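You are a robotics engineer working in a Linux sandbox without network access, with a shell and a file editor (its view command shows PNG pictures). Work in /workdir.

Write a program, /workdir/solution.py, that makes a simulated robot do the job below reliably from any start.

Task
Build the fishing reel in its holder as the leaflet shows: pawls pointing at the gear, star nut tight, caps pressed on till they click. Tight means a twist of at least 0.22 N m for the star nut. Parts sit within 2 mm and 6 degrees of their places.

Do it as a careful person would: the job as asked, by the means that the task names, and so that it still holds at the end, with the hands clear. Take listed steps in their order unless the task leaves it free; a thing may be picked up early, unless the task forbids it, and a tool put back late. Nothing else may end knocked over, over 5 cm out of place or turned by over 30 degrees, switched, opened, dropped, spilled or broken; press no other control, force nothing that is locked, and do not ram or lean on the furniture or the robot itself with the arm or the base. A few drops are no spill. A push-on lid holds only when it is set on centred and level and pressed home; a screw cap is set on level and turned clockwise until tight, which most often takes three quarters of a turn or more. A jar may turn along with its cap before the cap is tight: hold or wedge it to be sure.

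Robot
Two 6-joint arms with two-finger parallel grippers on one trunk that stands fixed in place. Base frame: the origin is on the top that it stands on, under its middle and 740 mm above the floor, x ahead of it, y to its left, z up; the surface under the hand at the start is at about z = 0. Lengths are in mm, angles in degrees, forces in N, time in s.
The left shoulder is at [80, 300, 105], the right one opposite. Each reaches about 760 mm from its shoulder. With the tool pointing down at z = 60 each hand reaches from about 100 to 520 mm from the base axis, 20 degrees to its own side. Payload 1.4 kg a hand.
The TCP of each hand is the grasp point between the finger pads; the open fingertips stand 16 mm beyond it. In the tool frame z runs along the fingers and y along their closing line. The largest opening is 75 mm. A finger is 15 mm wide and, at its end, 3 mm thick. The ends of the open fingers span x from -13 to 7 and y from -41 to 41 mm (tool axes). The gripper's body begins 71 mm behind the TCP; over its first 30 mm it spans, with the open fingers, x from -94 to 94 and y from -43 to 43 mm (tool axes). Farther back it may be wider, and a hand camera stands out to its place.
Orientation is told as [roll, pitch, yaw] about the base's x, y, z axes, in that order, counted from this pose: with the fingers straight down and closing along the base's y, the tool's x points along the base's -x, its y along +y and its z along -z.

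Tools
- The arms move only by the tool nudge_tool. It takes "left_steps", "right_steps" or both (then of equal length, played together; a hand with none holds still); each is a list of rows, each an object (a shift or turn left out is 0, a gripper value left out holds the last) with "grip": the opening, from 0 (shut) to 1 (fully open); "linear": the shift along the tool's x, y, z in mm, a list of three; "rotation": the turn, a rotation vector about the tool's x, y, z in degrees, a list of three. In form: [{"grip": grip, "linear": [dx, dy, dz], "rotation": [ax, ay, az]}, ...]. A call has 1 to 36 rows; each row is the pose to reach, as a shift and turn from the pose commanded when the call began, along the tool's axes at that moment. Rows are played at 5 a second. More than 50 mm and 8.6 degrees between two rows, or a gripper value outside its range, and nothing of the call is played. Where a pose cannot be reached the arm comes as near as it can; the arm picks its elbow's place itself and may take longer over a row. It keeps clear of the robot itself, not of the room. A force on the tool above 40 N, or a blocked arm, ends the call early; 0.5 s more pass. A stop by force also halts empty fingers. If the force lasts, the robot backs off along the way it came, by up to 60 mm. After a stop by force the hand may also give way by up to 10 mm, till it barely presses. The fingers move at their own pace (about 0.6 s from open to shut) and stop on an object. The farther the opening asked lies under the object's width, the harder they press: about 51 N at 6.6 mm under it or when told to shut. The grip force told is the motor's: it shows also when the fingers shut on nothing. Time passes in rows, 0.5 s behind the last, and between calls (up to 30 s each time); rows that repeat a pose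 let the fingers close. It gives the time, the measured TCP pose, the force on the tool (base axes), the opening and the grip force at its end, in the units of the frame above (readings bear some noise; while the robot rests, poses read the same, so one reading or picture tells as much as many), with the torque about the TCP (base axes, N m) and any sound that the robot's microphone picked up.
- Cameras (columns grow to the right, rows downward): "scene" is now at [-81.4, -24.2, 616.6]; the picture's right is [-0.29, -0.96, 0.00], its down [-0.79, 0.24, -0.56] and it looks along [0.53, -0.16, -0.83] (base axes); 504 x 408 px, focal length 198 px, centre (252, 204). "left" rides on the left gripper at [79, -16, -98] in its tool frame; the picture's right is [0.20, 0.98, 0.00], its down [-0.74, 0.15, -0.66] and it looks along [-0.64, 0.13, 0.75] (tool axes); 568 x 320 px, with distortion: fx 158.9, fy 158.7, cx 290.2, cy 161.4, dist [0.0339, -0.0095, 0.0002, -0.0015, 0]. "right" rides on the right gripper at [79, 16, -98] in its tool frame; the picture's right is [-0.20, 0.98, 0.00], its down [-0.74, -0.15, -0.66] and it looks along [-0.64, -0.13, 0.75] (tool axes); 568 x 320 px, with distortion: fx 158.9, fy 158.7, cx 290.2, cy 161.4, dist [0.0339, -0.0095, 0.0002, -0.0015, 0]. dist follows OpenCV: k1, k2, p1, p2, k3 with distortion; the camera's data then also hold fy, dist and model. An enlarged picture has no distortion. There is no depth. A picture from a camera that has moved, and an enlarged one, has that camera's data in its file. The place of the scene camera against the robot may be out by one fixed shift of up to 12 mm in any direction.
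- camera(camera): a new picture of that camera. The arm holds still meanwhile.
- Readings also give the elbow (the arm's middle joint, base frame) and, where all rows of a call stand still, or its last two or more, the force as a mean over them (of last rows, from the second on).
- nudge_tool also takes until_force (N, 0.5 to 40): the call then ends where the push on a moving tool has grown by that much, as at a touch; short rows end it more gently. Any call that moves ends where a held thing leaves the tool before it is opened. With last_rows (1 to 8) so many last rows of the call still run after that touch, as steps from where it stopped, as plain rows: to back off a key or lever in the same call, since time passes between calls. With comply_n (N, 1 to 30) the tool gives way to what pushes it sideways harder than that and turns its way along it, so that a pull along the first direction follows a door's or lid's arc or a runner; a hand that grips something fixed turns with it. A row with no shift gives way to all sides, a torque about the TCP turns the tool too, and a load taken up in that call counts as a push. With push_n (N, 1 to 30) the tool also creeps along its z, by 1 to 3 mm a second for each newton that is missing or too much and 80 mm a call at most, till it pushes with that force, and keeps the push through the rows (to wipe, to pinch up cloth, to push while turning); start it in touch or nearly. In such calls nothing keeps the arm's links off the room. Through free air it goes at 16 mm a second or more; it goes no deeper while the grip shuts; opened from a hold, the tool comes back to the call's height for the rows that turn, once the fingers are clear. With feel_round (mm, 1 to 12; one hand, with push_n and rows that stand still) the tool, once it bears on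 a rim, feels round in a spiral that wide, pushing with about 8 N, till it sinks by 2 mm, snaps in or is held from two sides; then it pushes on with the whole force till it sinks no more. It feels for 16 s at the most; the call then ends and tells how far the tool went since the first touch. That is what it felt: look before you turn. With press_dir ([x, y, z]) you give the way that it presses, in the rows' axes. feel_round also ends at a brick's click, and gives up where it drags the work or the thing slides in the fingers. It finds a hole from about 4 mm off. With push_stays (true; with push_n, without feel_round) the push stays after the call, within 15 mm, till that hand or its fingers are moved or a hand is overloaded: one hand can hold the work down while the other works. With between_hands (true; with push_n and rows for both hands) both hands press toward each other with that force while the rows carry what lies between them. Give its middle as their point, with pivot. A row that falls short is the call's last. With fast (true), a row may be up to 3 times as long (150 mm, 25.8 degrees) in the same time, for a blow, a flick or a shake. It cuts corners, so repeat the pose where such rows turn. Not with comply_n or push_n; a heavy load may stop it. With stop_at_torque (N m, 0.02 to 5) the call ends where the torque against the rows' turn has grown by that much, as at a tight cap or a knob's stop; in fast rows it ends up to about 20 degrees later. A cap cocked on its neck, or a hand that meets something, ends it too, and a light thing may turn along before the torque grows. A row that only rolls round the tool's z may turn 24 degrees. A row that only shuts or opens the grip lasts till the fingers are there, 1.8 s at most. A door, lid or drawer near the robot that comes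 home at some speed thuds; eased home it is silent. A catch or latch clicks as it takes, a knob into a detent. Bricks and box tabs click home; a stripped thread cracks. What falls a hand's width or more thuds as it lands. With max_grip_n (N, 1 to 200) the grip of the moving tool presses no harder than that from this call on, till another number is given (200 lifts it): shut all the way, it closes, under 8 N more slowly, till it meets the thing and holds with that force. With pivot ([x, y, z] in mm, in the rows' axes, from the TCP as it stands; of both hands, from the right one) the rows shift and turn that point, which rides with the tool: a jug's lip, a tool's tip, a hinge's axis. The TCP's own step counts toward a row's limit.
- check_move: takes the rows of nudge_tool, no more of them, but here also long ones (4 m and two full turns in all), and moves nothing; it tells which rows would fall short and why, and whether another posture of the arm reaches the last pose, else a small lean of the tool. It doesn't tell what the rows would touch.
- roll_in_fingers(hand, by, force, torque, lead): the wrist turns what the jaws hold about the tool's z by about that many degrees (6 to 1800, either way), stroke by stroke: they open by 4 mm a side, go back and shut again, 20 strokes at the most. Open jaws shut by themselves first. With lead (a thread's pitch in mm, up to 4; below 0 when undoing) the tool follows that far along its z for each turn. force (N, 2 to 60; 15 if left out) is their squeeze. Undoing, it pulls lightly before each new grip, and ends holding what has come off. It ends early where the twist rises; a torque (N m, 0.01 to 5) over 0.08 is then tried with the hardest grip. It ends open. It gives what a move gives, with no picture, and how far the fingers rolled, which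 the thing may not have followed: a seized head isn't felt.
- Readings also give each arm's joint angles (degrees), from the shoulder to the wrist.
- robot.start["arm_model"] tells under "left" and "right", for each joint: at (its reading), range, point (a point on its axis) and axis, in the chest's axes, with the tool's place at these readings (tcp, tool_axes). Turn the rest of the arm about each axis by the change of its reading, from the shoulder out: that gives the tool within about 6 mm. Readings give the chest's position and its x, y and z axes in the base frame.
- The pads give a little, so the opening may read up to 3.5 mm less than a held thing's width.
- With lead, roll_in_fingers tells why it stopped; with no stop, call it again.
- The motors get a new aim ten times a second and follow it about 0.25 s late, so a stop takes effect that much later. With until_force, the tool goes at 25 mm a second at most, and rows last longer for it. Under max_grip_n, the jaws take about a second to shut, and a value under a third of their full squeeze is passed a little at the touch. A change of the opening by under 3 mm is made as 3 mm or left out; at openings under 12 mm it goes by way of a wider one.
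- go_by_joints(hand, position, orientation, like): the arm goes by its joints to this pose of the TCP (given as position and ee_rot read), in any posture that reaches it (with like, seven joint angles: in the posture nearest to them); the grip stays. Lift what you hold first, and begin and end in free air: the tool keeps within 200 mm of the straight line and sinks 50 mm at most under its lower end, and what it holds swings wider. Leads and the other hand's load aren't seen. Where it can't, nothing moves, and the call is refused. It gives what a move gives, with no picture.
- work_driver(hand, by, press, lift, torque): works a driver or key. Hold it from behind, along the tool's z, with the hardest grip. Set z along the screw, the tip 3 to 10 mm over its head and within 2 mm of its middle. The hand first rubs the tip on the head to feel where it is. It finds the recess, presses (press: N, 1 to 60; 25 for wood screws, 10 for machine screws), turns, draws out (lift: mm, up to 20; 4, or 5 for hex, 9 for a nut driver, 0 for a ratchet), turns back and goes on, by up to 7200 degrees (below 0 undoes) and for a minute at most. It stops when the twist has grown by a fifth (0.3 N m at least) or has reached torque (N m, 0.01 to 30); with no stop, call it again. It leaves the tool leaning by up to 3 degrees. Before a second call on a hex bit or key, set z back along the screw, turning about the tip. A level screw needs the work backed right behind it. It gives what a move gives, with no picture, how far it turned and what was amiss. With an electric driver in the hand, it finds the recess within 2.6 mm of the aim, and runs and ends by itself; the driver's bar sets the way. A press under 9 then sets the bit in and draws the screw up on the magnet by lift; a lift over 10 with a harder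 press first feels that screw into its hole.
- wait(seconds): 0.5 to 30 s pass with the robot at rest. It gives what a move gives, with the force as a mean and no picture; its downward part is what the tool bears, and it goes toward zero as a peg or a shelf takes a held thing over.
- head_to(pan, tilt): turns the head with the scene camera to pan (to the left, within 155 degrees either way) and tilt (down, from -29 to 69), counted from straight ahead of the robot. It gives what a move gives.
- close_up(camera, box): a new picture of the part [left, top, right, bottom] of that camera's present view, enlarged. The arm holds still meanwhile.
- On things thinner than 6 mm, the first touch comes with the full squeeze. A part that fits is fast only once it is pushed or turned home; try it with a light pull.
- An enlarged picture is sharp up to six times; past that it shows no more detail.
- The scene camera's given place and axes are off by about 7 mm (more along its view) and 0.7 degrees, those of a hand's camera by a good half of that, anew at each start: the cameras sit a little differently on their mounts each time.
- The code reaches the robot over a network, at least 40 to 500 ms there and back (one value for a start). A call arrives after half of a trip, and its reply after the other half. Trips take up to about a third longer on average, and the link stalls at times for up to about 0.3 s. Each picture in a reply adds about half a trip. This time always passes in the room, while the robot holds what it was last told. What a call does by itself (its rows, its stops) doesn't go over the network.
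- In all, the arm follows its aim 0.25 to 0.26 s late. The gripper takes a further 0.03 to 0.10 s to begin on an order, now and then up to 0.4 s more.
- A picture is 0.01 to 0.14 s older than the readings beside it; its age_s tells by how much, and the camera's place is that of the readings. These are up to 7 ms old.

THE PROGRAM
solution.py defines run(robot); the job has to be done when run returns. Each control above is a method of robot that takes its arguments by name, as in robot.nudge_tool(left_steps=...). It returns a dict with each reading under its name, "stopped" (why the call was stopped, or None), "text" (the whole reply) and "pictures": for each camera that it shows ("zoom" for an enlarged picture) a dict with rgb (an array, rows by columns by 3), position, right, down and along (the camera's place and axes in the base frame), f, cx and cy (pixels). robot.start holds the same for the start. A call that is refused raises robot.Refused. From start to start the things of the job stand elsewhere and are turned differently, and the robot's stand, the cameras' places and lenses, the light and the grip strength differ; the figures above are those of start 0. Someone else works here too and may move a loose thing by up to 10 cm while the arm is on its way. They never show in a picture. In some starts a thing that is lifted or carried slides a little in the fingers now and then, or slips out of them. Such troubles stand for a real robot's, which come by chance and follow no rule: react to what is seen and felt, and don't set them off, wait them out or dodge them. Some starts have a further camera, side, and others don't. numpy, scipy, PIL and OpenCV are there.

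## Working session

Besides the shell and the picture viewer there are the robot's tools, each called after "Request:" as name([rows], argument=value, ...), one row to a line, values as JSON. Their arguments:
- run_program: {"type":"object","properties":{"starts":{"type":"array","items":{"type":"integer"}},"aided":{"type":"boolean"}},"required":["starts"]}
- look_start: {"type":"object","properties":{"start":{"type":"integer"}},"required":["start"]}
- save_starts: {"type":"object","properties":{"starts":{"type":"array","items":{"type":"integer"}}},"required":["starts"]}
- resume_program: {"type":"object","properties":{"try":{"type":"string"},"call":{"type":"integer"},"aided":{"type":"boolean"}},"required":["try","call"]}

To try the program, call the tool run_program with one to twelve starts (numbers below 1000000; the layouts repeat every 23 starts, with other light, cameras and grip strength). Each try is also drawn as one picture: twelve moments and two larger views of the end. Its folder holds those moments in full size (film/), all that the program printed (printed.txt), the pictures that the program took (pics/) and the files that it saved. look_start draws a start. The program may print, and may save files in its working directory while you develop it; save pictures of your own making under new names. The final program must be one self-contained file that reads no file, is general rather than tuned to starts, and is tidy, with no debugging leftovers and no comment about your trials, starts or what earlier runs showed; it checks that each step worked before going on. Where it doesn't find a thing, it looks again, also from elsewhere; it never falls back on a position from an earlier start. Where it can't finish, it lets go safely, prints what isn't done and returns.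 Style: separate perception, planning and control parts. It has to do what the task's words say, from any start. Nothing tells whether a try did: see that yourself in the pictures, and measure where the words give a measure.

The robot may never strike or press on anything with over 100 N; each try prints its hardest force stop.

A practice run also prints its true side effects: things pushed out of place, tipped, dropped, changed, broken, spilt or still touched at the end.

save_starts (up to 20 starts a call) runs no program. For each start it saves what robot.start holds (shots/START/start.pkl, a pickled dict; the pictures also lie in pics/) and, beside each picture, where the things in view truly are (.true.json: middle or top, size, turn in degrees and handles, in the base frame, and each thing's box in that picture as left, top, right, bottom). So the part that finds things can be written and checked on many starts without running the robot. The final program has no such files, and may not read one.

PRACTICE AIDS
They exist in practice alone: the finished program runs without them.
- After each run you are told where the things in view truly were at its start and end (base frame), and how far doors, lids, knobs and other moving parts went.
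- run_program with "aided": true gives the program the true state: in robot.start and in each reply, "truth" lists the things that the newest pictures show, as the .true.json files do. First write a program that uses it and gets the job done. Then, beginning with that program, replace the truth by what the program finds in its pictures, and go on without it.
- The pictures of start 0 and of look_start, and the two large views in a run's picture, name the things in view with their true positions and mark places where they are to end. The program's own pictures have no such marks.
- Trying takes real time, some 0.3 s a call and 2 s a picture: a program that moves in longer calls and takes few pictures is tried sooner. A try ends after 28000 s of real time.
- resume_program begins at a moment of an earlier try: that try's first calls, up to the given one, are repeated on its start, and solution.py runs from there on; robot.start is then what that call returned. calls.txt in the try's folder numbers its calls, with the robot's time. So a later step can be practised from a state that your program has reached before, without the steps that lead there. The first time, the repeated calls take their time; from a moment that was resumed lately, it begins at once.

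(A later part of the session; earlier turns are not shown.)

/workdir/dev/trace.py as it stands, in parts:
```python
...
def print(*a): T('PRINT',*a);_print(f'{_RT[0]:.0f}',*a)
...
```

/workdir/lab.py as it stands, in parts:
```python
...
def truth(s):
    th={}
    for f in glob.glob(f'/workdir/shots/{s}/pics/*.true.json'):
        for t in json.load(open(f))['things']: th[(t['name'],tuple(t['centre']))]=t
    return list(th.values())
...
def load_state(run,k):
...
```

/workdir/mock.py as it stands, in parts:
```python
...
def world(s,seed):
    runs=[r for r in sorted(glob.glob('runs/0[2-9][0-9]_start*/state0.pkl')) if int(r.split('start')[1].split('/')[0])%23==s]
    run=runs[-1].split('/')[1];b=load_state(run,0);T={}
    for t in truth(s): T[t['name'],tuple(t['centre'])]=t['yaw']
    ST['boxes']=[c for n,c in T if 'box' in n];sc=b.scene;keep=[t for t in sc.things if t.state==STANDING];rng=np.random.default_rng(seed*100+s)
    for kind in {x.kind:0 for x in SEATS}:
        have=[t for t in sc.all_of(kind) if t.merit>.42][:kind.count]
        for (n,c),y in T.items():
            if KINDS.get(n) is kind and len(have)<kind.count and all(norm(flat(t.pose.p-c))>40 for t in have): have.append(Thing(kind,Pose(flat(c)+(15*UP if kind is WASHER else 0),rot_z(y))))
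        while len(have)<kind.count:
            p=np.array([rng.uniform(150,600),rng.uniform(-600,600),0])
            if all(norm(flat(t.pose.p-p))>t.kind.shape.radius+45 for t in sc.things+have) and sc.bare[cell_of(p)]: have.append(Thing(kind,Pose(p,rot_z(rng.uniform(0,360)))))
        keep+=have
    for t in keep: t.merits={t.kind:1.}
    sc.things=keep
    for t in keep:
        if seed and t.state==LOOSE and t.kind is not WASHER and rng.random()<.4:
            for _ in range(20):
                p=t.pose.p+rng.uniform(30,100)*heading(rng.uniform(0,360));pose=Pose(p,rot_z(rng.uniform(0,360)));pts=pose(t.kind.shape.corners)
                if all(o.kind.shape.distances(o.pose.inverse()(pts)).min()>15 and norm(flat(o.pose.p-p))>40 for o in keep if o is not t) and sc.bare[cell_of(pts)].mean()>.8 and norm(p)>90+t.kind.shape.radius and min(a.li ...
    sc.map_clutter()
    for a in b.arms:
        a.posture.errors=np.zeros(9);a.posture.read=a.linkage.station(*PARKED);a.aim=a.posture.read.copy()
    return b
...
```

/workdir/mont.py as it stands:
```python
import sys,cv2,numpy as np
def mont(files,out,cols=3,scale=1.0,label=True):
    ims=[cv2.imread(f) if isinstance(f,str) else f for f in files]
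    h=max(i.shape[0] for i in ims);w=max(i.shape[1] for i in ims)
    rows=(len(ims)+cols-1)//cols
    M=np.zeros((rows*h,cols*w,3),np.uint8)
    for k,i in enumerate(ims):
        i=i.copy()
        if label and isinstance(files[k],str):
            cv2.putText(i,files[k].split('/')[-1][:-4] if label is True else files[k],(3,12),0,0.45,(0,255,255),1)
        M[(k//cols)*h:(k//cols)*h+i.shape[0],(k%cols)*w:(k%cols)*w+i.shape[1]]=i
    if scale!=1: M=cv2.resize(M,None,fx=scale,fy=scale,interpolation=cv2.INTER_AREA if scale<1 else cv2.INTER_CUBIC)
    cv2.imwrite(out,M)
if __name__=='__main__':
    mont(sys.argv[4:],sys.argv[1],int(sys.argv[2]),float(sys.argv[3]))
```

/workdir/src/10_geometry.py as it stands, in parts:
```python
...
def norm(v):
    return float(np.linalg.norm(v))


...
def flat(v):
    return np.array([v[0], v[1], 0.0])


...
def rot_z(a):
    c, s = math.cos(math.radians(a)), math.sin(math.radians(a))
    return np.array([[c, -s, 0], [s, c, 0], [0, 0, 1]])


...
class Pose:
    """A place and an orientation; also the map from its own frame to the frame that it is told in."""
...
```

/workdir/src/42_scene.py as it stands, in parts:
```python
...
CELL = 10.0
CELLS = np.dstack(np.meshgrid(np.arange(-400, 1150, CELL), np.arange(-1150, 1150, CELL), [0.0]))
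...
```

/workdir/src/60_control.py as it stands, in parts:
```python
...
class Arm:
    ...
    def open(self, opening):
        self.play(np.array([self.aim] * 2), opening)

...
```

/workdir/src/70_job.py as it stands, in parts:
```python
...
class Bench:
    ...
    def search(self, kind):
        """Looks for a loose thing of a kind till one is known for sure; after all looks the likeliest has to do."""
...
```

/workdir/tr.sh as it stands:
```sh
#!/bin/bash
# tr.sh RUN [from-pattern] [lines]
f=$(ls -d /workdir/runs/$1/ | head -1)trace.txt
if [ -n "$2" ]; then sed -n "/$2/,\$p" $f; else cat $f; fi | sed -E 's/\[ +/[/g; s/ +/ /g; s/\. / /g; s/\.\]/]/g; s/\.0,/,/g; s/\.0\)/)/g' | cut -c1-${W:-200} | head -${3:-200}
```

Request:
run_program(starts=[1,4,6,7,9,12,15,17,19,21], aided=true)

```text
start 1: the program ran to its end; ended at 579 s after 428 calls; force stops 0; side effects: none; picture: runs/031_start1/film.png
truly, at the start (base frame, mm): reel back plate middle [142.0, -58.0, 49.0], turned -1.0 degrees; check pawl middle [152.0, 119.0, 5.0], turned 76.0 degrees; check pawl middle [417.0, -47.0, 5.0], turned 173.0 degrees; ratchet gear middle [297.0, 140.0, 5.0], turned 104.0 degrees; ball bearing middle [359.0, 70.0, 4.0], turned 59.0 degrees; line spool middle [160.0, -623.0, 29.0], turned -78.0 degrees; ball bearing middle [393.0, -137.0, 4.0], turned -74.0 degrees; cork washer middle [449.0, -244.0, 17.0], turned -52.0 degrees; pressure plate middle [453.0, -369.0, 4.0], turned 41.0 degrees; spacer sleeve middle [366.0, -270.0, 6.0], turned 124.0 degrees; reel handle middle [422.0, -609.0, 13.0], turned 94.0 degrees; reel handle middle [354.0, -446.0, 13.0], turned 14.0 degrees; line guard middle [432.0, 88.0, 21.0], turned -158.0 degrees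; spindle cap middle [373.0, -528.0, 7.0], turned 153.0 degrees; handle cap middle [348.0, 0.0, 7.0], turned -53.0 degrees; handle cap middle [308.0, 52.0, 7.0], turned -42.0 degrees
truly, at the end (base frame, mm):

start 4: the program ran to its end; ended at 480 s after 350 calls; force stops 0; side effects: none; picture: runs/031_start4/film.png
truly, at the start (base frame, mm): reel back plate middle [785.0, 308.0, 49.0], turned -43.0 degrees; check pawl middle [471.0, 322.0, 5.0], turned 72.0 degrees; check pawl middle [480.0, 479.0, 5.0], turned 35.0 degrees; ratchet gear middle [610.0, 314.0, 5.0], turned -20.0 degrees; line spool middle [134.0, 76.0, 29.0], turned 108.0 degrees; ball bearing middle [494.0, 33.0, 4.0], turned -143.0 degrees; cork washer middle [380.0, -3.0, 17.0], turned -151.0 degrees; spacer sleeve middle [314.0, -176.0, 6.0], turned -171.0 degrees; reel handle middle [443.0, 54.0, 13.0], turned 82.0 degrees; line guard middle [264.0, 463.0, 21.0], turned -77.0 degrees; spindle cap middle [218.0, -295.0, 7.0], turned -25.0 degrees; handle cap middle [662.0, 248.0, 7.0], turned -76.0 degrees; handle cap middle [478.0, 188.0, 7.0], turned -121.0 degrees; reel grease box middle [325.0, -396.0, 30.0], turned -137.0 degrees; washer rest middle [380.0, -3.0, 8.0], turned -151.0 degrees; leaflet middle [581.0, -71.0, 133.0], turned -133.0 degrees
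truly, at the end (base frame, mm): reel back plate middle [785.0, 308.0, 49.0], turned -43.0 degrees; check pawl middle [449.0, 278.0, 5.0], turned 55.0 degrees; check pawl middle [476.0, 355.0, 5.0], turned 18.0 degrees; ratchet gear middle [577.0, 264.0, 5.0], turned -27.0 degrees; ball bearing middle [212.0, 318.0, 4.0], turned 120.0 degrees; line spool middle [134.0, 76.0, 29.0], turned 108.0 degrees; line guard middle [354.0, 420.0, 7.0], turned -42.0 degrees; handle cap middle [602.0, 205.0, 7.0], turned -80.0 degrees; handle cap middle [534.0, 325.0, 7.0], turned -33.0 degrees; leaflet middle [-171.0, -833.0, 133.0], turned -135.0 degrees; reel grease box middle [325.0, -396.0, 30.0], turned -137.0 degrees; lantern hood middle [-361.0, -544.0, 18.0], turned -135.0 degrees

start 6: the program ran to its end; ended at 811 s after 473 calls; force stops 0; side effects: none; picture: runs/031_start6/film.png
truly, at the start (base frame, mm): reel back plate middle [273.0, 293.0, 49.0], turned 145.0 degrees; ratchet gear middle [333.0, 555.0, 5.0], turned 114.0 degrees; ball bearing middle [534.0, 518.0, 4.0], turned 91.0 degrees; line spool middle [295.0, -263.0, 29.0], turned -128.0 degrees; ball bearing middle [439.0, 335.0, 4.0], turned 38.0 degrees; cork washer middle [386.0, -11.0, 17.0], turned -112.0 degrees; pressure plate middle [103.0, 37.0, 4.0], turned -31.0 degrees; spacer sleeve middle [482.0, -244.0, 6.0], turned -19.0 degrees; reel handle middle [439.0, -90.0, 13.0], turned -94.0 degrees; reel handle middle [142.0, -102.0, 13.0], turned -113.0 degrees; line guard middle [248.0, 430.0, 21.0], turned 164.0 degrees; star nut middle [257.0, -116.0, 6.0], turned -140.0 degrees; spindle cap middle [439.0, -238.0, 7.0], turned -60.0 degrees; handle cap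 middle [539.0, 382.0, 7.0], turned 172.0 degrees; handle cap middle [455.0, 193.0, 7.0], turned -1.0 degrees; reel grease box middle [660.0, -300.0, 30.0], turned -92.0 degrees
truly, at the end (base frame, mm):

start 7: the program ran to its end; ended at 581 s after 418 calls; force stops 0; side effects: reel spool is still touched; picture: runs/031_start7/film.png
truly, at the start (base frame, mm): reel back plate middle [789.0, 315.0, 49.0], turned -47.0 degrees; check pawl middle [598.0, 294.0, 5.0], turned 11.0 degrees; ratchet gear middle [711.0, 413.0, 5.0], turned -67.0 degrees; ball bearing middle [469.0, 189.0, 4.0], turned 110.0 degrees; line spool middle [172.0, 192.0, 29.0], turned -115.0 degrees; ball bearing middle [534.0, 221.0, 4.0], turned -72.0 degrees; cork washer middle [193.0, -16.0, 17.0], turned -148.0 degrees; pressure plate middle [165.0, -93.0, 4.0], turned -107.0 degrees; spacer sleeve middle [88.0, -29.0, 6.0], turned -91.0 degrees; reel handle middle [325.0, 298.0, 13.0], turned 5.0 degrees; reel handle middle [316.0, -10.0, 13.0], turned 24.0 degrees; line guard middle [420.0, 260.0, 21.0], turned 2.0 degrees; star nut middle [220.0, -220.0, 6.0], turned -32.0 degrees; spindle cap middle [89.0, -180.0, 7.0], turned -81.0 degrees; handle cap middle [613.0, 227.0, 7.0], turned -149.0 degrees; handle cap middle [514.0, 144.0, 7.0], turned -72.0 degrees
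truly, at the end (base frame, mm):

start 9: the program ran to its end; ended at 605 s after 446 calls; force stops 0; side effects: none; picture: runs/031_start9/film.png
truly, at the start (base frame, mm): reel back plate middle [292.0, 389.0, 49.0], turned 36.0 degrees; check pawl middle [543.0, 375.0, 5.0], turned -83.0 degrees; ratchet gear middle [800.0, 451.0, 5.0], turned 116.0 degrees; ball bearing middle [665.0, 303.0, 4.0], turned 121.0 degrees; line spool middle [165.0, 75.0, 29.0], turned -117.0 degrees; ball bearing middle [431.0, 330.0, 4.0], turned 83.0 degrees; cork washer middle [434.0, 21.0, 17.0], turned -165.0 degrees; pressure plate middle [106.0, -55.0, 4.0], turned -143.0 degrees; spacer sleeve middle [335.0, -89.0, 6.0], turned -141.0 degrees; reel handle middle [76.0, -20.0, 13.0], turned -64.0 degrees; reel handle middle [291.0, -211.0, 13.0], turned -99.0 degrees; line guard middle [500.0, 332.0, 21.0], turned 142.0 degrees; star nut middle [201.0, -129.0, 6.0], turned -76.0 degrees; spindle cap middle [33.0, -104.0, 7.0], turned -124.0 degrees; handle cap middle [503.0, 121.0, 7.0], turned 160.0 degrees; handle cap middle [529.0, 172.0, 7.0], turned 109.0 degrees
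truly, at the end (base frame, mm): reel back plate middle [306.0, 372.0, 49.0], turned 32.0 degrees; ratchet gear middle [800.0, 451.0, 5.0], turned 116.0 degrees; ball bearing middle [552.0, 210.0, 4.0], turned 106.0 degrees; line spool middle [222.0, 163.0, 42.0], turned -101.0 degrees; ball bearing middle [426.0, 275.0, 4.0], turned 74.0 degrees; cork washer middle [413.0, 76.0, 13.0], turned -154.0 degrees; pressure plate middle [176.0, -78.0, 4.0], turned -151.0 degrees; spacer sleeve middle [318.0, -95.0, 10.0], turned -94.0 degrees; reel handle middle [136.0, 11.0, 13.0], turned 131.0 degrees; reel handle middle [304.0, -287.0, 9.0], turned -155.0 degrees; line guard middle [500.0, 332.0, 21.0], turned 142.0 degrees; star nut middle [259.0, -160.0, 6.0], turned -84.0 degrees; spindle cap middle [73.0, -101.0, 7.0], turned -133.0 degrees; handle cap middle [509.0, 86.0, 8.0], turned -108.0 degrees; handle cap middle [413.0, 159.0, 25.0], turned 99.0 degrees; leaflet middle [-171.0, -833.0, 133.0], turned -135.0 degrees

start 12: the program ran to its end; ended at 668 s after 402 calls; force stops 0; side effects: none; picture: runs/031_start12/film.png
truly, at the start (base frame, mm): reel back plate middle [644.0, 414.0, 49.0], turned 135.0 degrees; check pawl middle [549.0, 505.0, 5.0], turned 43.0 degrees; ratchet gear middle [785.0, 312.0, 5.0], turned -136.0 degrees; line spool middle [150.0, 110.0, 29.0], turned 67.0 degrees; ball bearing middle [692.0, 260.0, 4.0], turned -128.0 degrees; cork washer middle [399.0, 53.0, 17.0], turned -134.0 degrees; pressure plate middle [314.0, -162.0, 4.0], turned 52.0 degrees; spacer sleeve middle [229.0, 200.0, 6.0], turned -172.0 degrees; reel handle middle [335.0, -45.0, 13.0], turned -75.0 degrees; reel handle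 middle [163.0, 285.0, 13.0], turned 151.0 degrees; line guard middle [506.0, 448.0, 21.0], turned 0.0 degrees; star nut middle [279.0, -78.0, 6.0], turned 3.0 degrees; spindle cap middle [211.0, -211.0, 7.0], turned -180.0 degrees; handle cap middle [479.0, 293.0, 7.0], turned -23.0 degrees; handle cap middle [521.0, 210.0, 7.0], turned -164.0 degrees; reel grease box middle [325.0, -325.0, 30.0], turned -137.0 degrees
truly, at the end (base frame, mm):

start 15: the program ran to its end; ended at 388 s after 258 calls; force stops 0; side effects: reel bench sea line tipped; reel bench sea line was pushed out of place; picture: runs/031_start15/film.png
truly, at the start (base frame, mm): reel back plate middle [258.0, -54.0, 49.0], turned 128.0 degrees; line spool middle [345.0, -383.0, 29.0], turned 36.0 degrees; cork washer middle [597.0, -292.0, 17.0], turned -63.0 degrees; pressure plate middle [540.0, -113.0, 4.0], turned -140.0 degrees; spacer sleeve middle [518.0, -477.0, 6.0], turned 75.0 degrees; reel handle middle [807.0, -388.0, 13.0], turned 93.0 degrees; line guard middle [264.0, -317.0, 21.0], turned -64.0 degrees; star nut middle [545.0, -349.0, 6.0], turned -165.0 degrees; spindle cap middle [740.0, -485.0, 7.0], turned 51.0 degrees; handle cap middle [338.0, 88.0, 7.0], turned -114.0 degrees; handle cap middle [420.0, -1.0, 7.0], turned -26.0 degrees; sea line box middle [354.0, 354.0, 55.0], turned -37.0 degrees; washer rest middle [597.0, -292.0, 8.0], turned -63.0 degrees; leaflet middle [647.0, -29.0, 133.0], turned -44.0 degrees
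truly, at the end (base frame, mm): reel back plate middle [258.0, -53.0, 49.0], turned 128.0 degrees; ratchet gear middle [257.0, 126.0, 5.0], turned 138.0 degrees; line spool middle [338.0, -296.0, 42.0], turned 67.0 degrees; ball bearing middle [204.0, 211.0, 4.0], turned 71.0 degrees; pressure plate middle [424.0, -191.0, 22.0], turned -142.0 degrees; reel handle middle [807.0, -388.0, 13.0], turned 93.0 degrees; line guard middle [264.0, -317.0, 21.0], turned -64.0 degrees; handle cap middle [444.0, 195.0, 7.0], turned -48.0 degrees; handle cap middle [462.0, -5.0, 7.0], turned -38.0 degrees

start 17: the program ran to its end; ended at 695 s after 422 calls; force stops 0; side effects: reel bench sea line tipped; reel bench sea line was pushed out of place; picture: runs/031_start17/film.png
truly, at the start (base frame, mm): reel back plate middle [267.0, -90.0, 49.0], turned -20.0 degrees; ratchet gear middle [168.0, 108.0, 5.0], turned 164.0 degrees; ball bearing middle [152.0, 31.0, 4.0], turned 111.0 degrees; line spool middle [341.0, -381.0, 29.0], turned -139.0 degrees; ball bearing middle [276.0, 85.0, 4.0], turned 60.0 degrees; cork washer middle [625.0, -220.0, 17.0], turned -44.0 degrees; pressure plate middle [468.0, -107.0, 4.0], turned -153.0 degrees; spacer sleeve middle [634.0, -322.0, 6.0], turned 24.0 degrees; reel handle middle [714.0, -305.0, 13.0], turned -157.0 degrees; line guard middle [145.0, -199.0, 21.0], turned 165.0 degrees; handle cap middle [414.0, 150.0, 7.0], turned 140.0 degrees; handle cap middle [444.0, 24.0, 7.0], turned 166.0 degrees; sea line box middle [354.0, 354.0, 55.0], turned -37.0 degrees; washer rest middle [625.0, -220.0, 8.0], turned -44.0 degrees; leaflet middle [628.0, 30.0, 133.0], turned -45.0 degrees
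truly, at the end (base frame, mm): reel back plate middle [270.0, -125.0, 51.0], turned -10.0 degrees; check pawl middle [116.0, -115.0, 5.0], turned -105.0 degrees; check pawl middle [153.0, 65.0, 6.0], turned -52.0 degrees; ratchet gear middle [254.0, 170.0, 5.0], turned 179.0 degrees; ball bearing middle [206.0, 63.0, 4.0], turned 123.0 degrees; line spool middle [319.0, -360.0, 29.0], turned -136.0 degrees; ball bearing middle [310.0, 117.0, 4.0], turned 65.0 degrees; cork washer middle [583.0, -209.0, 6.0], turned -45.0 degrees; pressure plate middle [467.0, -107.0, 4.0], turned -153.0 degrees; spacer sleeve middle [562.0, -262.0, 6.0], turned 21.0 degrees; reel handle middle [696.0, -560.0, 13.0], turned 167.0 degrees; reel handle middle [714.0, -305.0, 13.0], turned -157.0 degrees; line guard middle [298.0, -277.0, 7.0], turned -119.0 degrees; star nut middle [581.0, -413.0, 6.0], turned 151.0 degrees; spindle cap middle [750.0, -471.0, 7.0], turned 111.0 degrees; handle cap middle [396.0, 24.0, 7.0], turned 125.0 degrees

start 19: the program ran to its end; ended at 565 s after 437 calls; force stops 0; side effects: none; picture: runs/031_start19/film.png
truly, at the start (base frame, mm): reel back plate middle [211.0, 384.0, 49.0], turned -23.0 degrees; check pawl middle [428.0, 377.0, 5.0], turned 57.0 degrees; ratchet gear middle [528.0, 458.0, 5.0], turned 28.0 degrees; ball bearing middle [521.0, 330.0, 4.0], turned 11.0 degrees; line spool middle [178.0, 169.0, 29.0], turned 48.0 degrees; cork washer middle [264.0, 74.0, 17.0], turned -147.0 degrees; pressure plate middle [253.0, -156.0, 4.0], turned -92.0 degrees; spacer sleeve middle [89.0, -86.0, 6.0], turned 112.0 degrees; reel handle middle [419.0, 126.0, 13.0], turned -121.0 degrees; reel handle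 middle [387.0, 90.0, 13.0], turned -172.0 degrees; line guard middle [299.0, 536.0, 21.0], turned 147.0 degrees; star nut middle [165.0, 18.0, 6.0], turned -86.0 degrees; spindle cap middle [297.0, -88.0, 7.0], turned -30.0 degrees; handle cap middle [553.0, 281.0, 7.0], turned -177.0 degrees; handle cap middle [485.0, 237.0, 7.0], turned 173.0 degrees; reel grease box middle [325.0, -325.0, 30.0], turned -137.0 degrees
truly, at the end (base frame, mm): reel back plate middle [279.0, 341.0, 59.0], turned -57.0 degrees; check pawl middle [377.0, 258.0, 23.0], turned 22.0 degrees; ratchet gear middle [528.0, 458.0, 5.0], turned 28.0 degrees; ball bearing middle [390.0, 244.0, 22.0], turned -17.0 degrees; line spool middle [258.0, 158.0, 38.0], turned 45.0 degrees; cork washer middle [265.0, 73.0, 17.0], turned -148.0 degrees; pressure plate middle [252.0, -158.0, 4.0], turned -92.0 degrees; spacer sleeve middle [88.0, -77.0, 6.0], turned 112.0 degrees; reel handle middle [422.0, 149.0, 13.0], turned -119.0 degrees; reel handle middle [356.0, 146.0, 27.0], turned 107.0 degrees; line guard middle [299.0, 536.0, 21.0], turned 147.0 degrees; star nut middle [267.0, 63.0, 23.0], turned -72.0 degrees; spindle cap middle [294.0, -90.0, 7.0], turned -31.0 degrees; handle cap middle [590.0, 330.0, 8.0], turned 171.0 degrees; handle cap middle [409.0, 225.0, 25.0], turned -153.0 degrees; washer rest middle [264.0, 73.0, 8.0], turned -147.0 degrees

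start 21: the program ran to its end; ended at 723 s after 457 calls; force stops 0; side effects: none; picture: runs/031_start21/film.png
truly, at the start (base frame, mm): reel back plate middle [190.0, -12.0, 49.0], turned -47.0 degrees; check pawl middle [136.0, 157.0, 5.0], turned -41.0 degrees; check pawl middle [352.0, 199.0, 5.0], turned 34.0 degrees; ratchet gear middle [418.0, 165.0, 5.0], turned 37.0 degrees; ball bearing middle [428.0, -100.0, 4.0], turned 149.0 degrees; line spool middle [241.0, -692.0, 29.0], turned -100.0 degrees; ball bearing middle [366.0, 3.0, 4.0], turned 59.0 degrees; cork washer middle [369.0, -374.0, 17.0], turned -84.0 degrees; pressure plate middle [436.0, -233.0, 4.0], turned -35.0 degrees; spacer sleeve middle [332.0, -278.0, 6.0], turned 47.0 degrees; reel handle middle [483.0, -543.0, 13.0], turned 64.0 degrees; reel handle middle [86.0, -588.0, 13.0], turned 176.0 degrees; line guard middle [353.0, 301.0, 21.0], turned 119.0 degrees; star nut middle [317.0, -513.0, 6.0], turned -169.0 degrees; spindle cap middle [318.0, -458.0, 7.0], turned -2.0 degrees; handle cap middle [329.0, 136.0, 7.0], turned -18.0 degrees
truly, at the end (base frame, mm): reel back plate middle [205.0, -24.0, 49.0], turned -51.0 degrees; check pawl middle [352.0, 199.0, 5.0], turned 34.0 degrees; ratchet gear middle [413.0, 169.0, 5.0], turned 37.0 degrees; ball bearing middle [364.0, -138.0, 22.0], turned 151.0 degrees; line spool middle [348.0, -568.0, 29.0], turned -81.0 degrees; ball bearing middle [384.0, 91.0, 4.0], turned 69.0 degrees; cork washer middle [369.0, -349.0, 8.0], turned -80.0 degrees; pressure plate middle [327.0, -152.0, 22.0], turned -60.0 degrees; spacer sleeve middle [329.0, -275.0, 6.0], turned 50.0 degrees; reel handle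 middle [438.0, -470.0, 13.0], turned 64.0 degrees; line guard middle [412.0, 240.0, 7.0], turned -25.0 degrees; star nut middle [337.0, -473.0, 6.0], turned -164.0 degrees; spindle cap middle [333.0, -361.0, 7.0], turned 144.0 degrees; handle cap middle [339.0, 216.0, 7.0], turned 74.0 degrees; handle cap middle [362.0, 61.0, 7.0], turned -23.0 degrees
```

```bash
cd /workdir && python3 - <<'E'
import glob,re,collections
S=collections.defaultdict(list)
for f in sorted(glob.glob('runs/031*/trace.txt')):
    s=f.split('start')[1].split('/')[0]
    for l in open(f):
        l=re.sub(r'\s+',' ',l.replace('[ ','['))
        m=re.search(r'DROP (.*?) row (\d+) from \[(.*?)\] to \[(.*?)\] dist (\d+) tilt (\S+) holder \[(.*?)\]',l)
        if m:
            z=float(m[3].split()[2]);h=list(map(float,m[7].split()));on=abs(h[0])<85 and abs(h[1])<95
            S[m[1]].append(f"s{s}:h{z:.0f}/d{m[5]}/t{float(m[6]):.0f}/z{float(m[4].split()[2]):.0f}"+('H' if on else ''))
        elif 'LOST' in l or 'trouble' in l: print(s,l[:120])
for k,v in S.items(): print(k,' '.join(v))
E
grep -h "DROP" runs/031_start9/trace.txt | head -3 | cut -c1-400; cat runs/031_start15/printed.txt | head; grep -n "STOPPED\|TEXT" runs/031_start15/trace.txt runs/031_start17/trace.txt | cut -c1-200 | head -30
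```

```text
1  152.7 DROP handle cap from [342.4 145.7 63.2] LOST 
1  223.9 DROP sleeve from [359.6 -260.1 58.2] LOST 
1  252.3 DROP spindle cap from [397.5 -412.7 51.6] LOST 
1  285.3 DROP line guard from [416.4 156.9 64.8] LOST 
1  317.6 DROP bearing from [296.9 -174.5 122.1] LOST 
1  347.2 DROP pressure plate from [423.1 -304. 51.8] LOST 
1  379.6 DROP gear from [320.3 287.8 125.5] LOST 
1  411.0 DROP cork washer from [314.5 -182. 119.8] LOST 
1  444.8 DROP handle cap from [336. -81.8 78.3] LOST 
1  477.8 DROP pawl from [371.5 -106.3 81.5] LOST 
1  508.5 DROP bearing from [346.2 212.3 97.5] LOST 
1  538.6 DROP spool from [312. -491.7 57.5] LOST 
1  574.8 DROP back plate from [157.7 -21.9 88. ] LOST 
12  130.1 trouble the handle isn't where it was 
12  262.3 DROP spindle cap from [231.6 -244.6 125.1] LOST 
12  296.7 DROP line guard from [429.7 349.8 105.7] LOST 
12  337.1 DROP bearing from [564.6 229.8 124.7] LOST 
12  380.4 DROP star nut from [282.2 -77. 136.2] LOST 
12  431.2 DROP pressure plate from [276.2 -231.8 81.8] LOST 
12  467.5 DROP cork washer from [395.4 166. 97.6] LOST 
12  516.5 DROP handle from [293.9 -3. 147.9] LOST 
12  553.0 DROP handle cap from [407.9 242. 101.7] LOST 
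12  589.1 DROP pawl from [538.6 425.3 55.5] LOST 
12  625.8 DROP spool from [207.6 120.5 45.2] LOST 
12  663.7 DROP back plate from [604.5 346.5 79.2] LOST 
15  148.7 trouble the arm was stopped on its way 
15  180.8 DROP sleeve from [471. -292.2 96.3] LOST 
15  187.2 trouble the line guard isn't where it was 
15  244.4 DROP pressure plate from [413. -203.1 126.2] LOST 
15  273.2 DROP cork washer from [532.2 -249. 87.7] LOST 
15  306.8 DROP handle cap from [413.4 -55.6 79.4] LOST 
15  319.3 trouble the arm was stopped on its way 
15  353.3 DROP spool from [399.4 -260.4 105.5] LOST 
15  388.0 DROP back plate from [275.8 -60.7 74. ] LOST 
17  521.4 trouble the handle cap can't be reached this way 
19  446.3 DROP handle cap from [382. 235. 114.5] LOST 
21  132.9 trouble the handle isn't where it was 
21  603.8 trouble the pawl isn't where it was 
4  311.8 DROP star nut from [304. -175.3 79.7] LOST 
4  338.8 DROP pressure plate from [324.8 183.2 107.5] LOST 
4  368.9 DROP gear from [555.3 242.6 71.5] LOST 
4  390.7 trouble the cork washer isn't between the fingers 
4  418.2 DROP handle from [162.7 -110.5 49.2] LOST 
4  449.6 DROP handle cap from [582.4 192.8 83.7] LOST 
4  479.7 DROP pawl from [441.9 254.5 52.9] LOST 
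6  283.2 DROP sleeve from [416.3 -274.1 89.1] LOST 
6  322.1 DROP spindle cap from [328.9 -297.7 129.3] LOST 
6  358.8 DROP line guard from [253.4 432.1 91.5] LOST 
6  397.1 DROP bearing from [354.6 166.4 96.5] LOST 
6  438.5 DROP star nut from [293.5 -275.5 117.8] LOST 
6  480.5 DROP pressure plate from [240.3 74.8 95. ] LOST 
6  517.0 DROP gear from [377.5 462. 35.9] LOST 
6  556.8 DROP cork washer from [392.8 -163.3 102.5] LOST 
6  595.0 DROP handle from [393.9 -223.7 98. ] LOST 
6  639.7 DROP handle cap from [542.6 315.1 119.5] LOST 
6  694.2 DROP pawl from [157.3 385.9 58.9] LOST 
6  726.0 trouble the bearing isn't between the fingers 
6  764.0 DROP spool from [317.7 -290.5 81.1] LOST 
6  805.3 DROP back plate from [321.8 300.3 83.1] LOST 
7  251.5 trouble the arm was stopped on its way 
7  317.7 DROP bearing from [440.3 178.1 91.4] LOST 
7  357.9 DROP star nut from [312.3 -289.5 122.8] LOST 
7  395.3 DROP pressure plate from [219.3 -119.7 38.3] LOST 
7  432.8 DROP cork washer from [272.6 -88.7 62.8] LOST 
7  469.5 DROP handle from [352.3 -103.2 57.9] LOST 
7  503.4 DROP handle cap from [476.5 169.2 111.6] LOST 
7  514.0 trouble the pawl isn't where it was 
7  543.2 DROP bearing from [469.6 188.2 82.1] LOST 
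7  577.1 DROP spool from [290.9 163. 110.2] LOST 
9  171.9 DROP handle cap from [403.8 158.7 114.2] LOST 
handle s1:h49/d25/t0/z13 s15:h60/d28/t0/z13 s19:h98/d38/t90/z27H s19:h92/d45/t0/z13 s21:h37/d17/t90/z9 s4:h70/d57/t90/z9 s6:h47/d188/t90/z9 s7:h76/d155/t90/z9 s9:h74/d74/t90/z9 s9:h64/d56/t180/z13
pawl s1:h55/d22/t0/z5 s17:h33/d26/t0/z5 s17:h55/d37/t90/z6 s19:h123/d16/t0/z23H s19:h72/d5/t0/z5 s21:h76/d49/t90/z6 s4:h70/d36/t0/z5 s6:h27/d24/t0/z5 s7:h80/d34/t0/z5 s9:h80/d25/t0/z5 s9:h103/d12/t0/z5
handle cap s12:h101/d16/t0/z25H s15:h112/d129/t0/z7 s17:h79/d33/t180/z7 s19:h114/d185/t90/z8 s21:h117/d61/t180/z7 s21:h83/d2/t0/z7 s4:h109/d182/t180/z7 s6:h85/d144/t86/z8 s7:h74/d56/t90/z8 s9:h70/d71/t90/z8
sleeve s12:h73/d36/t0/z6 s17:h97/d31/t0/z6 s19:h94/d4/t0/z6 s21:h58/d6/t0/z6 s4:h52/d22/t180/z6 s7:h64/d142/t0/z6 s9:h58/d16/t90/z10
star nut s15:h88/d14/t0/z6 s17:h68/d33/t0/z6 s19:h66/d30/t0/z23 s21:h35/d26/t0/z6 s9:h66/d32/t0/z6
line guard s17:h82/d23/t92/z7 s21:h89/d104/t92/z7 s4:h55/d57/t92/z7 s7:h110/d6/t0/z21
bearing s17:h45/d35/t0/z4 s17:h51/d32/t0/z4 s19:h121/d4/t0/z22H s19:h57/d18/t0/z4 s21:h73/d28/t0/z4 s21:h110/d40/t0/z22H s4:h164/d12/t90/z12 s9:h65/d29/t0/z4 s9:h119/d15/t0/z4
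pressure plate s17:h82/d2/t0/z4 s19:h94/d11/t0/z4 s21:h106/d29/t180/z22H s9:h50/d29/t0/z4
gear s17:h92/d18/t0/z5 s21:h73/d23/t0/z5
cork washer s17:h89/d20/t14/z6 s21:h76/d27/t0/z8 s9:h92/d20/t42/z13
spool s17:h74/d28/t0/z29 s19:h110/d76/t11/z38 s21:h60/d37/t0/z29 s9:h112/d41/t16/z42
back plate s17:h53/d29/t2/z51 s19:h66/d11/t11/z59 s21:h54/d9/t0/z49 s9:h46/d5/t0/z49
spindle cap s19:h152/d3/t0/z7 s21:h57/d21/t180/z7 s4:h73/d9/t180/z7 s9:h36/d32/t0/z7
 128.2 DROP handle row 5 from [ 267.  -221.8   73.7] to [ 304. -287.    9.] dist 74 tilt 90 holder [358 280] {'name': 'reel handle', 'centre': [304.0, -287.0, 9.0], 'size': [18.0, 18.0, 25.0], 'yaw': -155.0, 'tilt': 90, 'foot_top_z': [-3.0, 21.0]}
 171.9 DROP handle cap from [403.8 158.7 114.2] LOST
 199.1 DROP pawl row 6 from [514.5 308.6  79.9] to [524. 332.   5.] dist 25 tilt 0 holder [-235    0] {'name': 'check pawl', 'centre': [524.0, 332.0, 5.0], 'size': [22.0, 15.0, 9.0], 'yaw': -79.0, 'tilt': 0, 'foot_top_z': [0.0, 9.0]}
runs/031_start15/trace.txt:94: 121.9   TEXT heard: thud
runs/031_start15/trace.txt:112: 148.7   TEXT right hand out of reach, approached as far as the arm can: row 7 (row 7: the arm would meet the robot's body; short by 9.0 mm and 6.0 degrees)
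runs/031_start15/trace.txt:130: 171.4   TEXT heard: thud
runs/031_start15/trace.txt:195: 234.8   TEXT heard: thud
runs/031_start15/trace.txt:244: 319.3   TEXT right hand out of reach, approached as far as the arm can: row 18 (row 18: the arm would meet the robot's body; short by 15.0 mm and 0.0 degrees)
runs/031_start17/trace.txt:143: 241.2   TEXT heard: thud
runs/031_start17/trace.txt:312: 436.9   TEXT heard: thud
```

View /workdir/runs/031_start17/film.png

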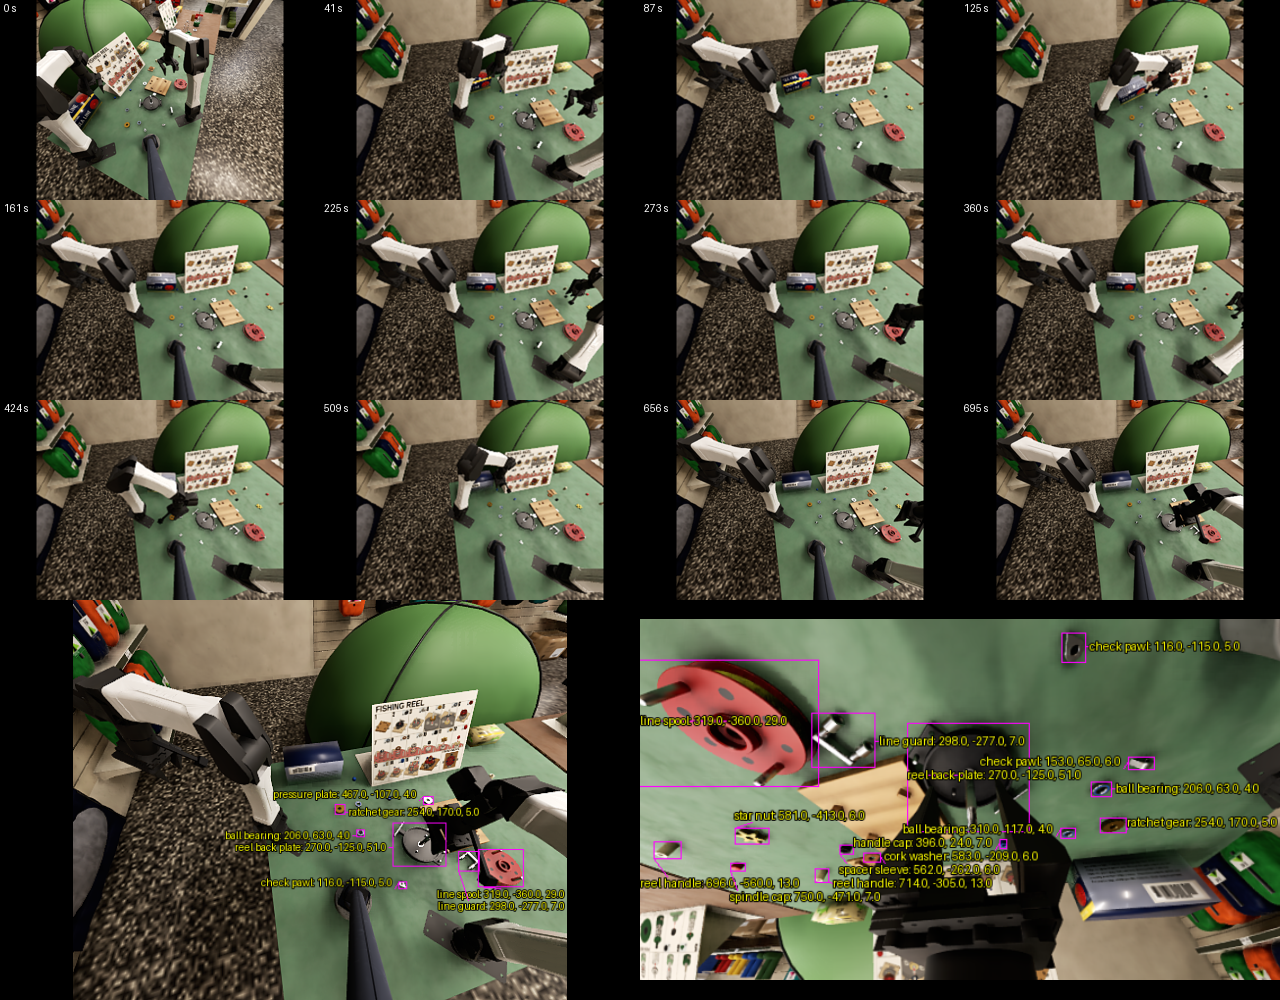

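```bash
cd /workdir && for s in 15 17; do grep -n "sea line" runs/031_start$s/trace.txt | cut -c1-140 | head -4; done; W=170 ./tr.sh 031_start15 "calib" 14 | cut -c1-200; grep -l "sea line" runs/02[6-9]*/trace.txt runs/030*/trace.txt
```

```text
11:   0.0 TRUTH0 {'name': 'sea line box', 'centre': [354.0, 354.0, 55.0], 'size': [220.0, 110.0, 110.0], 'yaw': -37.0, 'tilt': 0, 'foot_top_
73:  98.0       TRUTH sea line box (332.0, 234.0, 55.0) -38.00 tilt 90
93: 119.0       TRUTH sea line box (350.0, 303.0, 55.0) -29.00 tilt 90
102: 128.2       TRUTH sea line box (350.0, 303.0, 54.0) -29.00 tilt 90
11:   0.0 TRUTH0 {'name': 'sea line box', 'centre': [354.0, 354.0, 55.0], 'size': [220.0, 110.0, 110.0], 'yaw': -37.0, 'tilt': 0, 'foot_top_
51: 125.2       TRUTH sea line box (333.0, 217.0, 62.0) -31.00 tilt 90
119: 204.1       TRUTH sea line box (371.0, 313.0, 55.0) -61.00 tilt 90
216: 338.8       TRUTH sea line box (373.0, 315.0, 55.0) -61.00 tilt 90
 0.0 calib True [80.1 -17.6 -93 ]
 0.0 calib True [79.8 18.5 -93.2]
 0.0 TRUTH0 {'name': 'check pawl', 'centre': [66, -62, 5.0], 'size': [22, 15, 9.0], 'yaw': 102, 'tilt': 0, 'foot_top_z': [0, 9.0]}
 0.0 TRUTH0 {'name': 'ball bearing', 'centre': [156, 177, 4.0], 'size': [24, 24, 8.0], 'yaw': -78, 'tilt': 0, 'foot_top_z': [0, 8.0]}
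 0.0 survey #1 10.32 8
 0.0 scene ['leaflet 0.94 [652 -29]', 'holder 0.59 [400 -209]', 'pressure 0.83 [540 -113]', 'pawl 0.73 [66 -65]', 'handle ca 0.72 [339 88]', 'pawl 0.72 [205 -199]', 'spin
 0.0 follow #2 holder ok 0.43 44 tool [0.9 -0.4 0.5] [-1.8 -2.9 2.9] thing [-1.3 1 ] -3.80
 0.0 follow #3 handle cap ok 0.75 44 tool [-2.1 1.1 -0.6] [1.4 2.2 0.2] thing [9.8 -7.5] -0.10
 0.0 follow #4 handle cap FAIL 0.41 38 tool [0 0 0] [0 0 0] thing [0 0] 0.00
 0.0 round #5 ['holder 0.59 [399.6 -208.3]', 'handle cap 0.72 [349.4 80.7]', 'handle cap 0.71 [441.5 -1.4]', 'pawl 0.44 [352.3 -30.3]'] err [0.2 -0 -0 -0.8 -0.3 -2.9 -4.5
 0.0 travel left [[384, 222, 180], [258, 301, 206]]
 19.9 travel left [[4, 602, 216]]
 25.4 follow #6 holder ok 0.65 556 tool [-0.6 -0 1.8] [-0.2 0.7 -0.7] thing [0.5 0.1] 2.70
 25.4 follow #7 handle cap ok 0.86 38 tool [0.2 -0.2 -0 ] [-0 -0.1 -2.5] thing [-3.3 1.2] 0.00
runs/026_start0/trace.txt
runs/026_start10/trace.txt
runs/026_start12/trace.txt
runs/026_start14/trace.txt
runs/026_start15/trace.txt
runs/026_start18/trace.txt
runs/026_start20/trace.txt
runs/026_start4/trace.txt
runs/027_start0/trace.txt
runs/027_start12/trace.txt
runs/027_start15/trace.txt
runs/027_start17/trace.txt
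runs/027_start4/trace.txt
runs/027_start5/trace.txt
runs/027_start6/trace.txt
runs/029_start22/trace.txt
runs/030_start10/trace.txt
runs/030_start11/trace.txt
runs/030_start14/trace.txt
runs/030_start18/trace.txt
runs/030_start19/trace.txt
runs/030_start20/trace.txt
runs/030_start21/trace.txt
runs/030_start22/trace.txt
runs/030_start3/trace.txt
runs/030_start8/trace.txt
```

```bash
cd /workdir && sed -n 18,75p runs/031_start15/trace.txt | grep -v "follow" | sed 's/  */ /g' | cut -c1-210; echo; sed -n 22,53p runs/031_start17/trace.txt | grep -v "follow" | sed 's/  */ /g' | cut -c1-210
```

```text
 0.0 survey #1 10.32 8
 0.0 scene ['leaflet 0.94 [652 -29]', 'holder 0.59 [ 400 -209]', 'pressure 0.83 [ 540 -113]', 'pawl 0.73 [ 66 -65]', 'handle ca 0.72 [339 88]', 'pawl 0.72 [ 205 -199]', 'spindle c 0.57 [ 741 -486]', 'handle ca 
 0.0 round #5 ['holder 0.59 [ 399.6 -208.3]', 'handle cap 0.72 [349.4 80.7]', 'handle cap 0.71 [441.5 -1.4]', 'pawl 0.44 [352.3 -30.3]'] err [ 0.2 -0. -0. -0.8 -0.3 -2.9 -4.5 3.4 0.3]
 0.0 travel left [[384, 222, 180], [258, 301, 206]]
 19.9 travel left [[4, 602, 216]]
 25.4 round #8 ['holder 0.59 [ 400.1 -208.3]', 'handle cap 0.71 [438.3 -0.2]', 'spool 0.70 [ 338.9 -380.4]', 'cork washer 0.55 [ 600.2 -305.2]', 'star nut 0.48 [ 544. -360.1]', 'pressure plate 0.69 [ 553.7 -119
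 25.4 travel right [[396, -295, 180], [259, -299, 205]]
 32.8 travel right [[11, -594, 215]]
 38.3 TRUTH reel handle (508.0, -413.0, 13.0) 35.00
 38.3 survey #9 17.45 16
 38.3 scene ['leaflet 0.94 [652 -29]', 'pawl 0.73 [ 66 -65]', 'handle ca 0.72 [349 80]', 'pawl 0.72 [ 205 -199]', 'spindle c 0.57 [ 741 -486]', 'spool 0.70 [ 338 -380]', 'line guar 0.54 [ 328 -169]', 'holder 0.
 38.3 travel right [[348, -223, 124]]
 64.0 round #13 ['spool 0.70 [ 337.5 -381.9]', 'holder 0.62 [ 401. -210.4]'] err [-0.2 0.1 -0. 0.8 -0.8 2.5 3.1 1.8 3. ]
 64.0 travel right [[474, -404, 87]]
 68.6 round #16 ['handle 0.48 [ 508.4 -415.8]', 'sleeve 0.48 [ 516.4 -480.2]'] err [-0.1 0.1 -0. 0.9 -0.7 2.5 3.6 2. 2.9]
 68.6 PICK right handle [ 508.4 -415.8 0. ] r 463 way 0 lean 10 spare 6.00
 68.6 travel right [[506, -415, 51]]
 72.8 slide [ 1.8 -0.2 -8.9] miss [-0.2 0.9 1.3] 0.20 F [-0.2 0.5 0.4] tip z 30.29
 74.6 slide [ 0.2 -0.4 -17.2] miss [ 0.5 -1.4 -1. ] 0.30 F [-2.9 0.4 0.1] tip z 11.98
 75.7 slide [-0.5 1.4 -3. ] miss [1.2 1.4 1.3] 0.20 F [-0.9 0.5 1.2] tip z 10.31
 76.7 slide [-1.2 -1.4 -1.3] miss [-0. -1.1 -1. ] 0.30 F [ 2.2 -0.2 0.1] tip z 7.99
 76.7 TRUTH reel handle (508.0, -414.0, 13.0) 35.00
 78.1 closed 16.50 58.70
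 78.1 TRUTH reel handle (506.0, -414.0, 22.0) 35.00
 79.5 slide [ 0. 0. 12.] miss [-1. 0.2 -2.3] 0.40 F [-0.4 1.2 -1.1] load z 9.72
 79.5 held #19 handle 0.63 gap 16.50 d [-0.5 -0.4 -0.7] [-0.1 0. 0.3] wide 0.64
 79.5 travel right [[398, -210, 155]]
 79.5 TRUTH reel handle (491.0, -358.0, 13.0) 41.00
 86.0 slide [ 0. 0. 15.] miss [-0.4 -0.2 -1.8] 0.10 F [-4.6 -0.1 -1.3] tip z 92.37
 86.0 DROP handle row 4 from [ 487.5 -330.1 59.9] to [ 491. -358. 13.] dist 28 tilt 0 holder [169 -32] {'name': 'reel handle', 'centre': [491.0, -358.0, 13.0], 'size': [18.0, 18.0, 25.0], 'yaw': 41.0, 'tilt': 0
 86.0 travel right [[406, -346, 144]]
 88.0 round #25 ['spool 0.70 [ 342.1 -381. ]', 'holder 0.62 [ 403.1 -209. ]', 'washer rest 0.64 [ 596.2 -297.4]', 'sleeve 0.48 [ 513.9 -481.3]', 'handle 0.39 [ 491. -361.4]'] err [-0. 0. -0.1 1. -0.7 1.2 2.7 1.
 88.0 travel right [[456, -353, 74]]
 91.2 round #27 ['holder 0.62 [ 400.9 -210.6]', 'handle 0.48 [ 492.2 -360. ]'] err [-0.1 -0. -0.1 1. -0.6 1.5 3.3 2. 1.3]
 91.2 REST [{'name': 'reel handle', 'centre': [491.0, -358.0, 13.0], 'size': [18.0, 18.0, 25.0], 'yaw': 41.0, 'tilt': 0, 'foot_top_z': [0.0, 25.0]}]
 91.2 travel right [[10, -589, 215]]
 98.0 travel left [[20, 516, 214], [235, 167, 81], [321, 101, 81]]
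 98.0 TRUTH sea line box (332.0, 234.0, 55.0) -38.00 tilt 90
 106.8 round #29 ['handle cap 0.72 [345.7 82.3]'] err [ 0.3 -0.1 -0.2 -3. 0.7 -1.8 -9. -0.8 2.9]

 0.0 round #6 ['handle cap 0.83 [442.2 21.5]', 'handle cap 0.72 [412.2 149.1]'] err [ 0.1 -0. -0. -0.8 1.5 -1.8 -3.2 -2.2 0.7]
 0.0 travel left [[387, 221, 179], [259, 301, 206]]
 45.3 travel left [[0, 595, 216]]
 51.0 round #13 ['holder 0.68 [ 403.5 -209.1]', 'spool 0.67 [ 338.6 -380. ]', 'handle cap 0.83 [446.7 23.9]', 'pressure plate 0.81 [ 469.4 -106.8]', 'washer rest 0.57 [ 626.7 -221. ]'] err [ 0.2 -0.1 -0.1 -2.1 
 51.0 travel right [[395, -295, 179], [259, -300, 210]]
 57.2 travel right [[-1, -606, 221]]
 63.0 TRUTH0 {'name': 'star nut', 'centre': [611.0, -485.0, 6.0], 'size': [44.0, 38.0, 11.0], 'yaw': 143.0, 'tilt': 0, 'foot_top_z': [0.0, 11.0]}
 63.0 TRUTH star nut (611.0, -485.0, 6.0) 143.00
 63.0 TRUTH0 {'name': 'spindle cap', 'centre': [750.0, -471.0, 7.0], 'size': [19.0, 19.0, 13.0], 'yaw': 111.0, 'tilt': 0, 'foot_top_z': [0.0, 13.0]}
 63.0 TRUTH spindle cap (750.0, -471.0, 7.0) 111.00
 63.0 survey #14 15.04 20
 63.0 survey #15 13.23 21
 63.0 scene ['leaflet 0.93 [636 30]', 'holder 0.68 [ 403 -209]', 'back plat 0.62 [266 -93]', 'spool 0.67 [ 338 -380]', 'pawl 0.82 [89 9]', 'pawl 0.84 [ 78 -110]', 'handle ca 0.83 [446 23]', 'washer re 0.58 [ 62
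 63.0 travel right [[350, -223, 125]]
 110.1 round #20 ['holder 0.68 [ 401.5 -209. ]', 'spool 0.67 [ 340.7 -381.2]', 'back plate 0.62 [267.1 -91.6]', 'pressure plate 0.82 [ 470.4 -106.3]'] err [ 0.1 -0. -0.1 -2. 1.1 -4.1 -8.8 -1.4 3.4]
 110.1 travel right [[-1, -605, 221]]
 117.4 travel left [[239, 172, 81], [418, 44, 81]]
 117.4 TRUTH handle cap (414.0, 150.0, 7.0) 139.00
 125.2 TRUTH sea line box (333.0, 217.0, 62.0) -31.00 tilt 90
 125.2 round #22 ['handle cap 0.83 [446.9 23.6]'] err [ 0.1 -0. -0. -0.7 1.6 -1.8 -3.2 -2.2 1.2]
```

```bash
cd /workdir && cat > t91.py <<'E'
from lab import *
ims=[]
for s in range(23):
    runs=[r for r in sorted(glob.glob('runs/0[2-9][0-9]_start*/state0.pkl')) if int(r.split('start')[1].split('/')[0])%23==s]
    run=runs[-1].split('/')[1];b=load_state(run,0);sc=b.scene
    im=np.zeros(sc.bare.shape+(3,),'u1');im[sc.foreign]=(70,70,70);im[sc.on_table]+=np.array((60,0,0),'u1');im[sc.bare]=(60,140,60);im[sc.unknown]=(0,0,230)
    out=[]
    im=cv2.resize(im,None,fx=2,fy=2,interpolation=cv2.INTER_NEAREST)
    for t in {(t['name'],tuple(t['centre'])):t for t in truth(s)}.values():
        if 'box' in t['name'] or t['name']=='leaflet':
            P=Pose(flat(t['centre']),rot_z(t['yaw']));a,c=t['size'][0]/2,t['size'][1]/2
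            g=P(np.dstack(np.meshgrid(np.linspace(-a,a,12),np.linspace(-c,c,8),[0])).reshape(-1,3))
            if 'box' in t['name']:
                d=cKDTree(sc.clutter[:,:2]).query(g[:,:2])[0] if len(sc.clutter) else np.full(1,999)
                out.append(f"{t['name'][:8]} {t['centre'][:2]} r{min(norm(flat(p-a.linkage.base)) for a in b.arms for p in g):.0f} miss {d.max():.0f}")
            q=P([(-a,-c,0),(a,-c,0),(a,c,0),(-a,c,0)]);cv2.polylines(im,[((q[:,:2]-CELLS[0,0,:2])/CELL*2).astype('i4')],True,(0,255,255))
    im=np.ascontiguousarray(im.transpose(1,0,2)[::-1,::-1])[20:290,60:400].copy();cv2.putText(im,run,(3,12),0,.4,(255,255,255));ims.append(im);print(s,run,out)
mont(ims,'v/a.png',5)
E
python3 t91.py
```

```text
0 027_start0 ['sea line [354.0, 354.0] r189 miss 888']
1 027_start1 []
2 027_start2 []
3 030_start3 ['sea line [650.0, 250.0] r523 miss 30']
4 027_start4 ['reel gre [325.0, -396.0] r224 miss 29']
5 027_start5 []
6 027_start6 ['reel gre [660.0, -300.0] r565 miss 26']
7 027_start7 []
8 030_start8 []
9 027_start9 []
10 030_start10 ['reel gre [325.0, -325.0] r196 miss 20']
11 030_start11 ['reel gre [325.0, -396.0] r224 miss 73']
12 027_start12 ['reel gre [325.0, -325.0] r196 miss 38']
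13 030_start13 []
14 030_start14 ['sea line [354.0, 354.0] r189 miss 17']
15 027_start15 ['sea line [354.0, 354.0] r189 miss 161']
16 030_start16 []
17 027_start17 ['sea line [354.0, 354.0] r189 miss 902']
18 030_start18 ['sea line [354.0, 353.0] r189 miss 31']
19 030_start19 ['reel gre [325.0, -325.0] r196 miss 20']
20 030_start20 ['sea line [354.0, 354.0] r189 miss 26']
21 030_start21 []
22 030_start22 []
```

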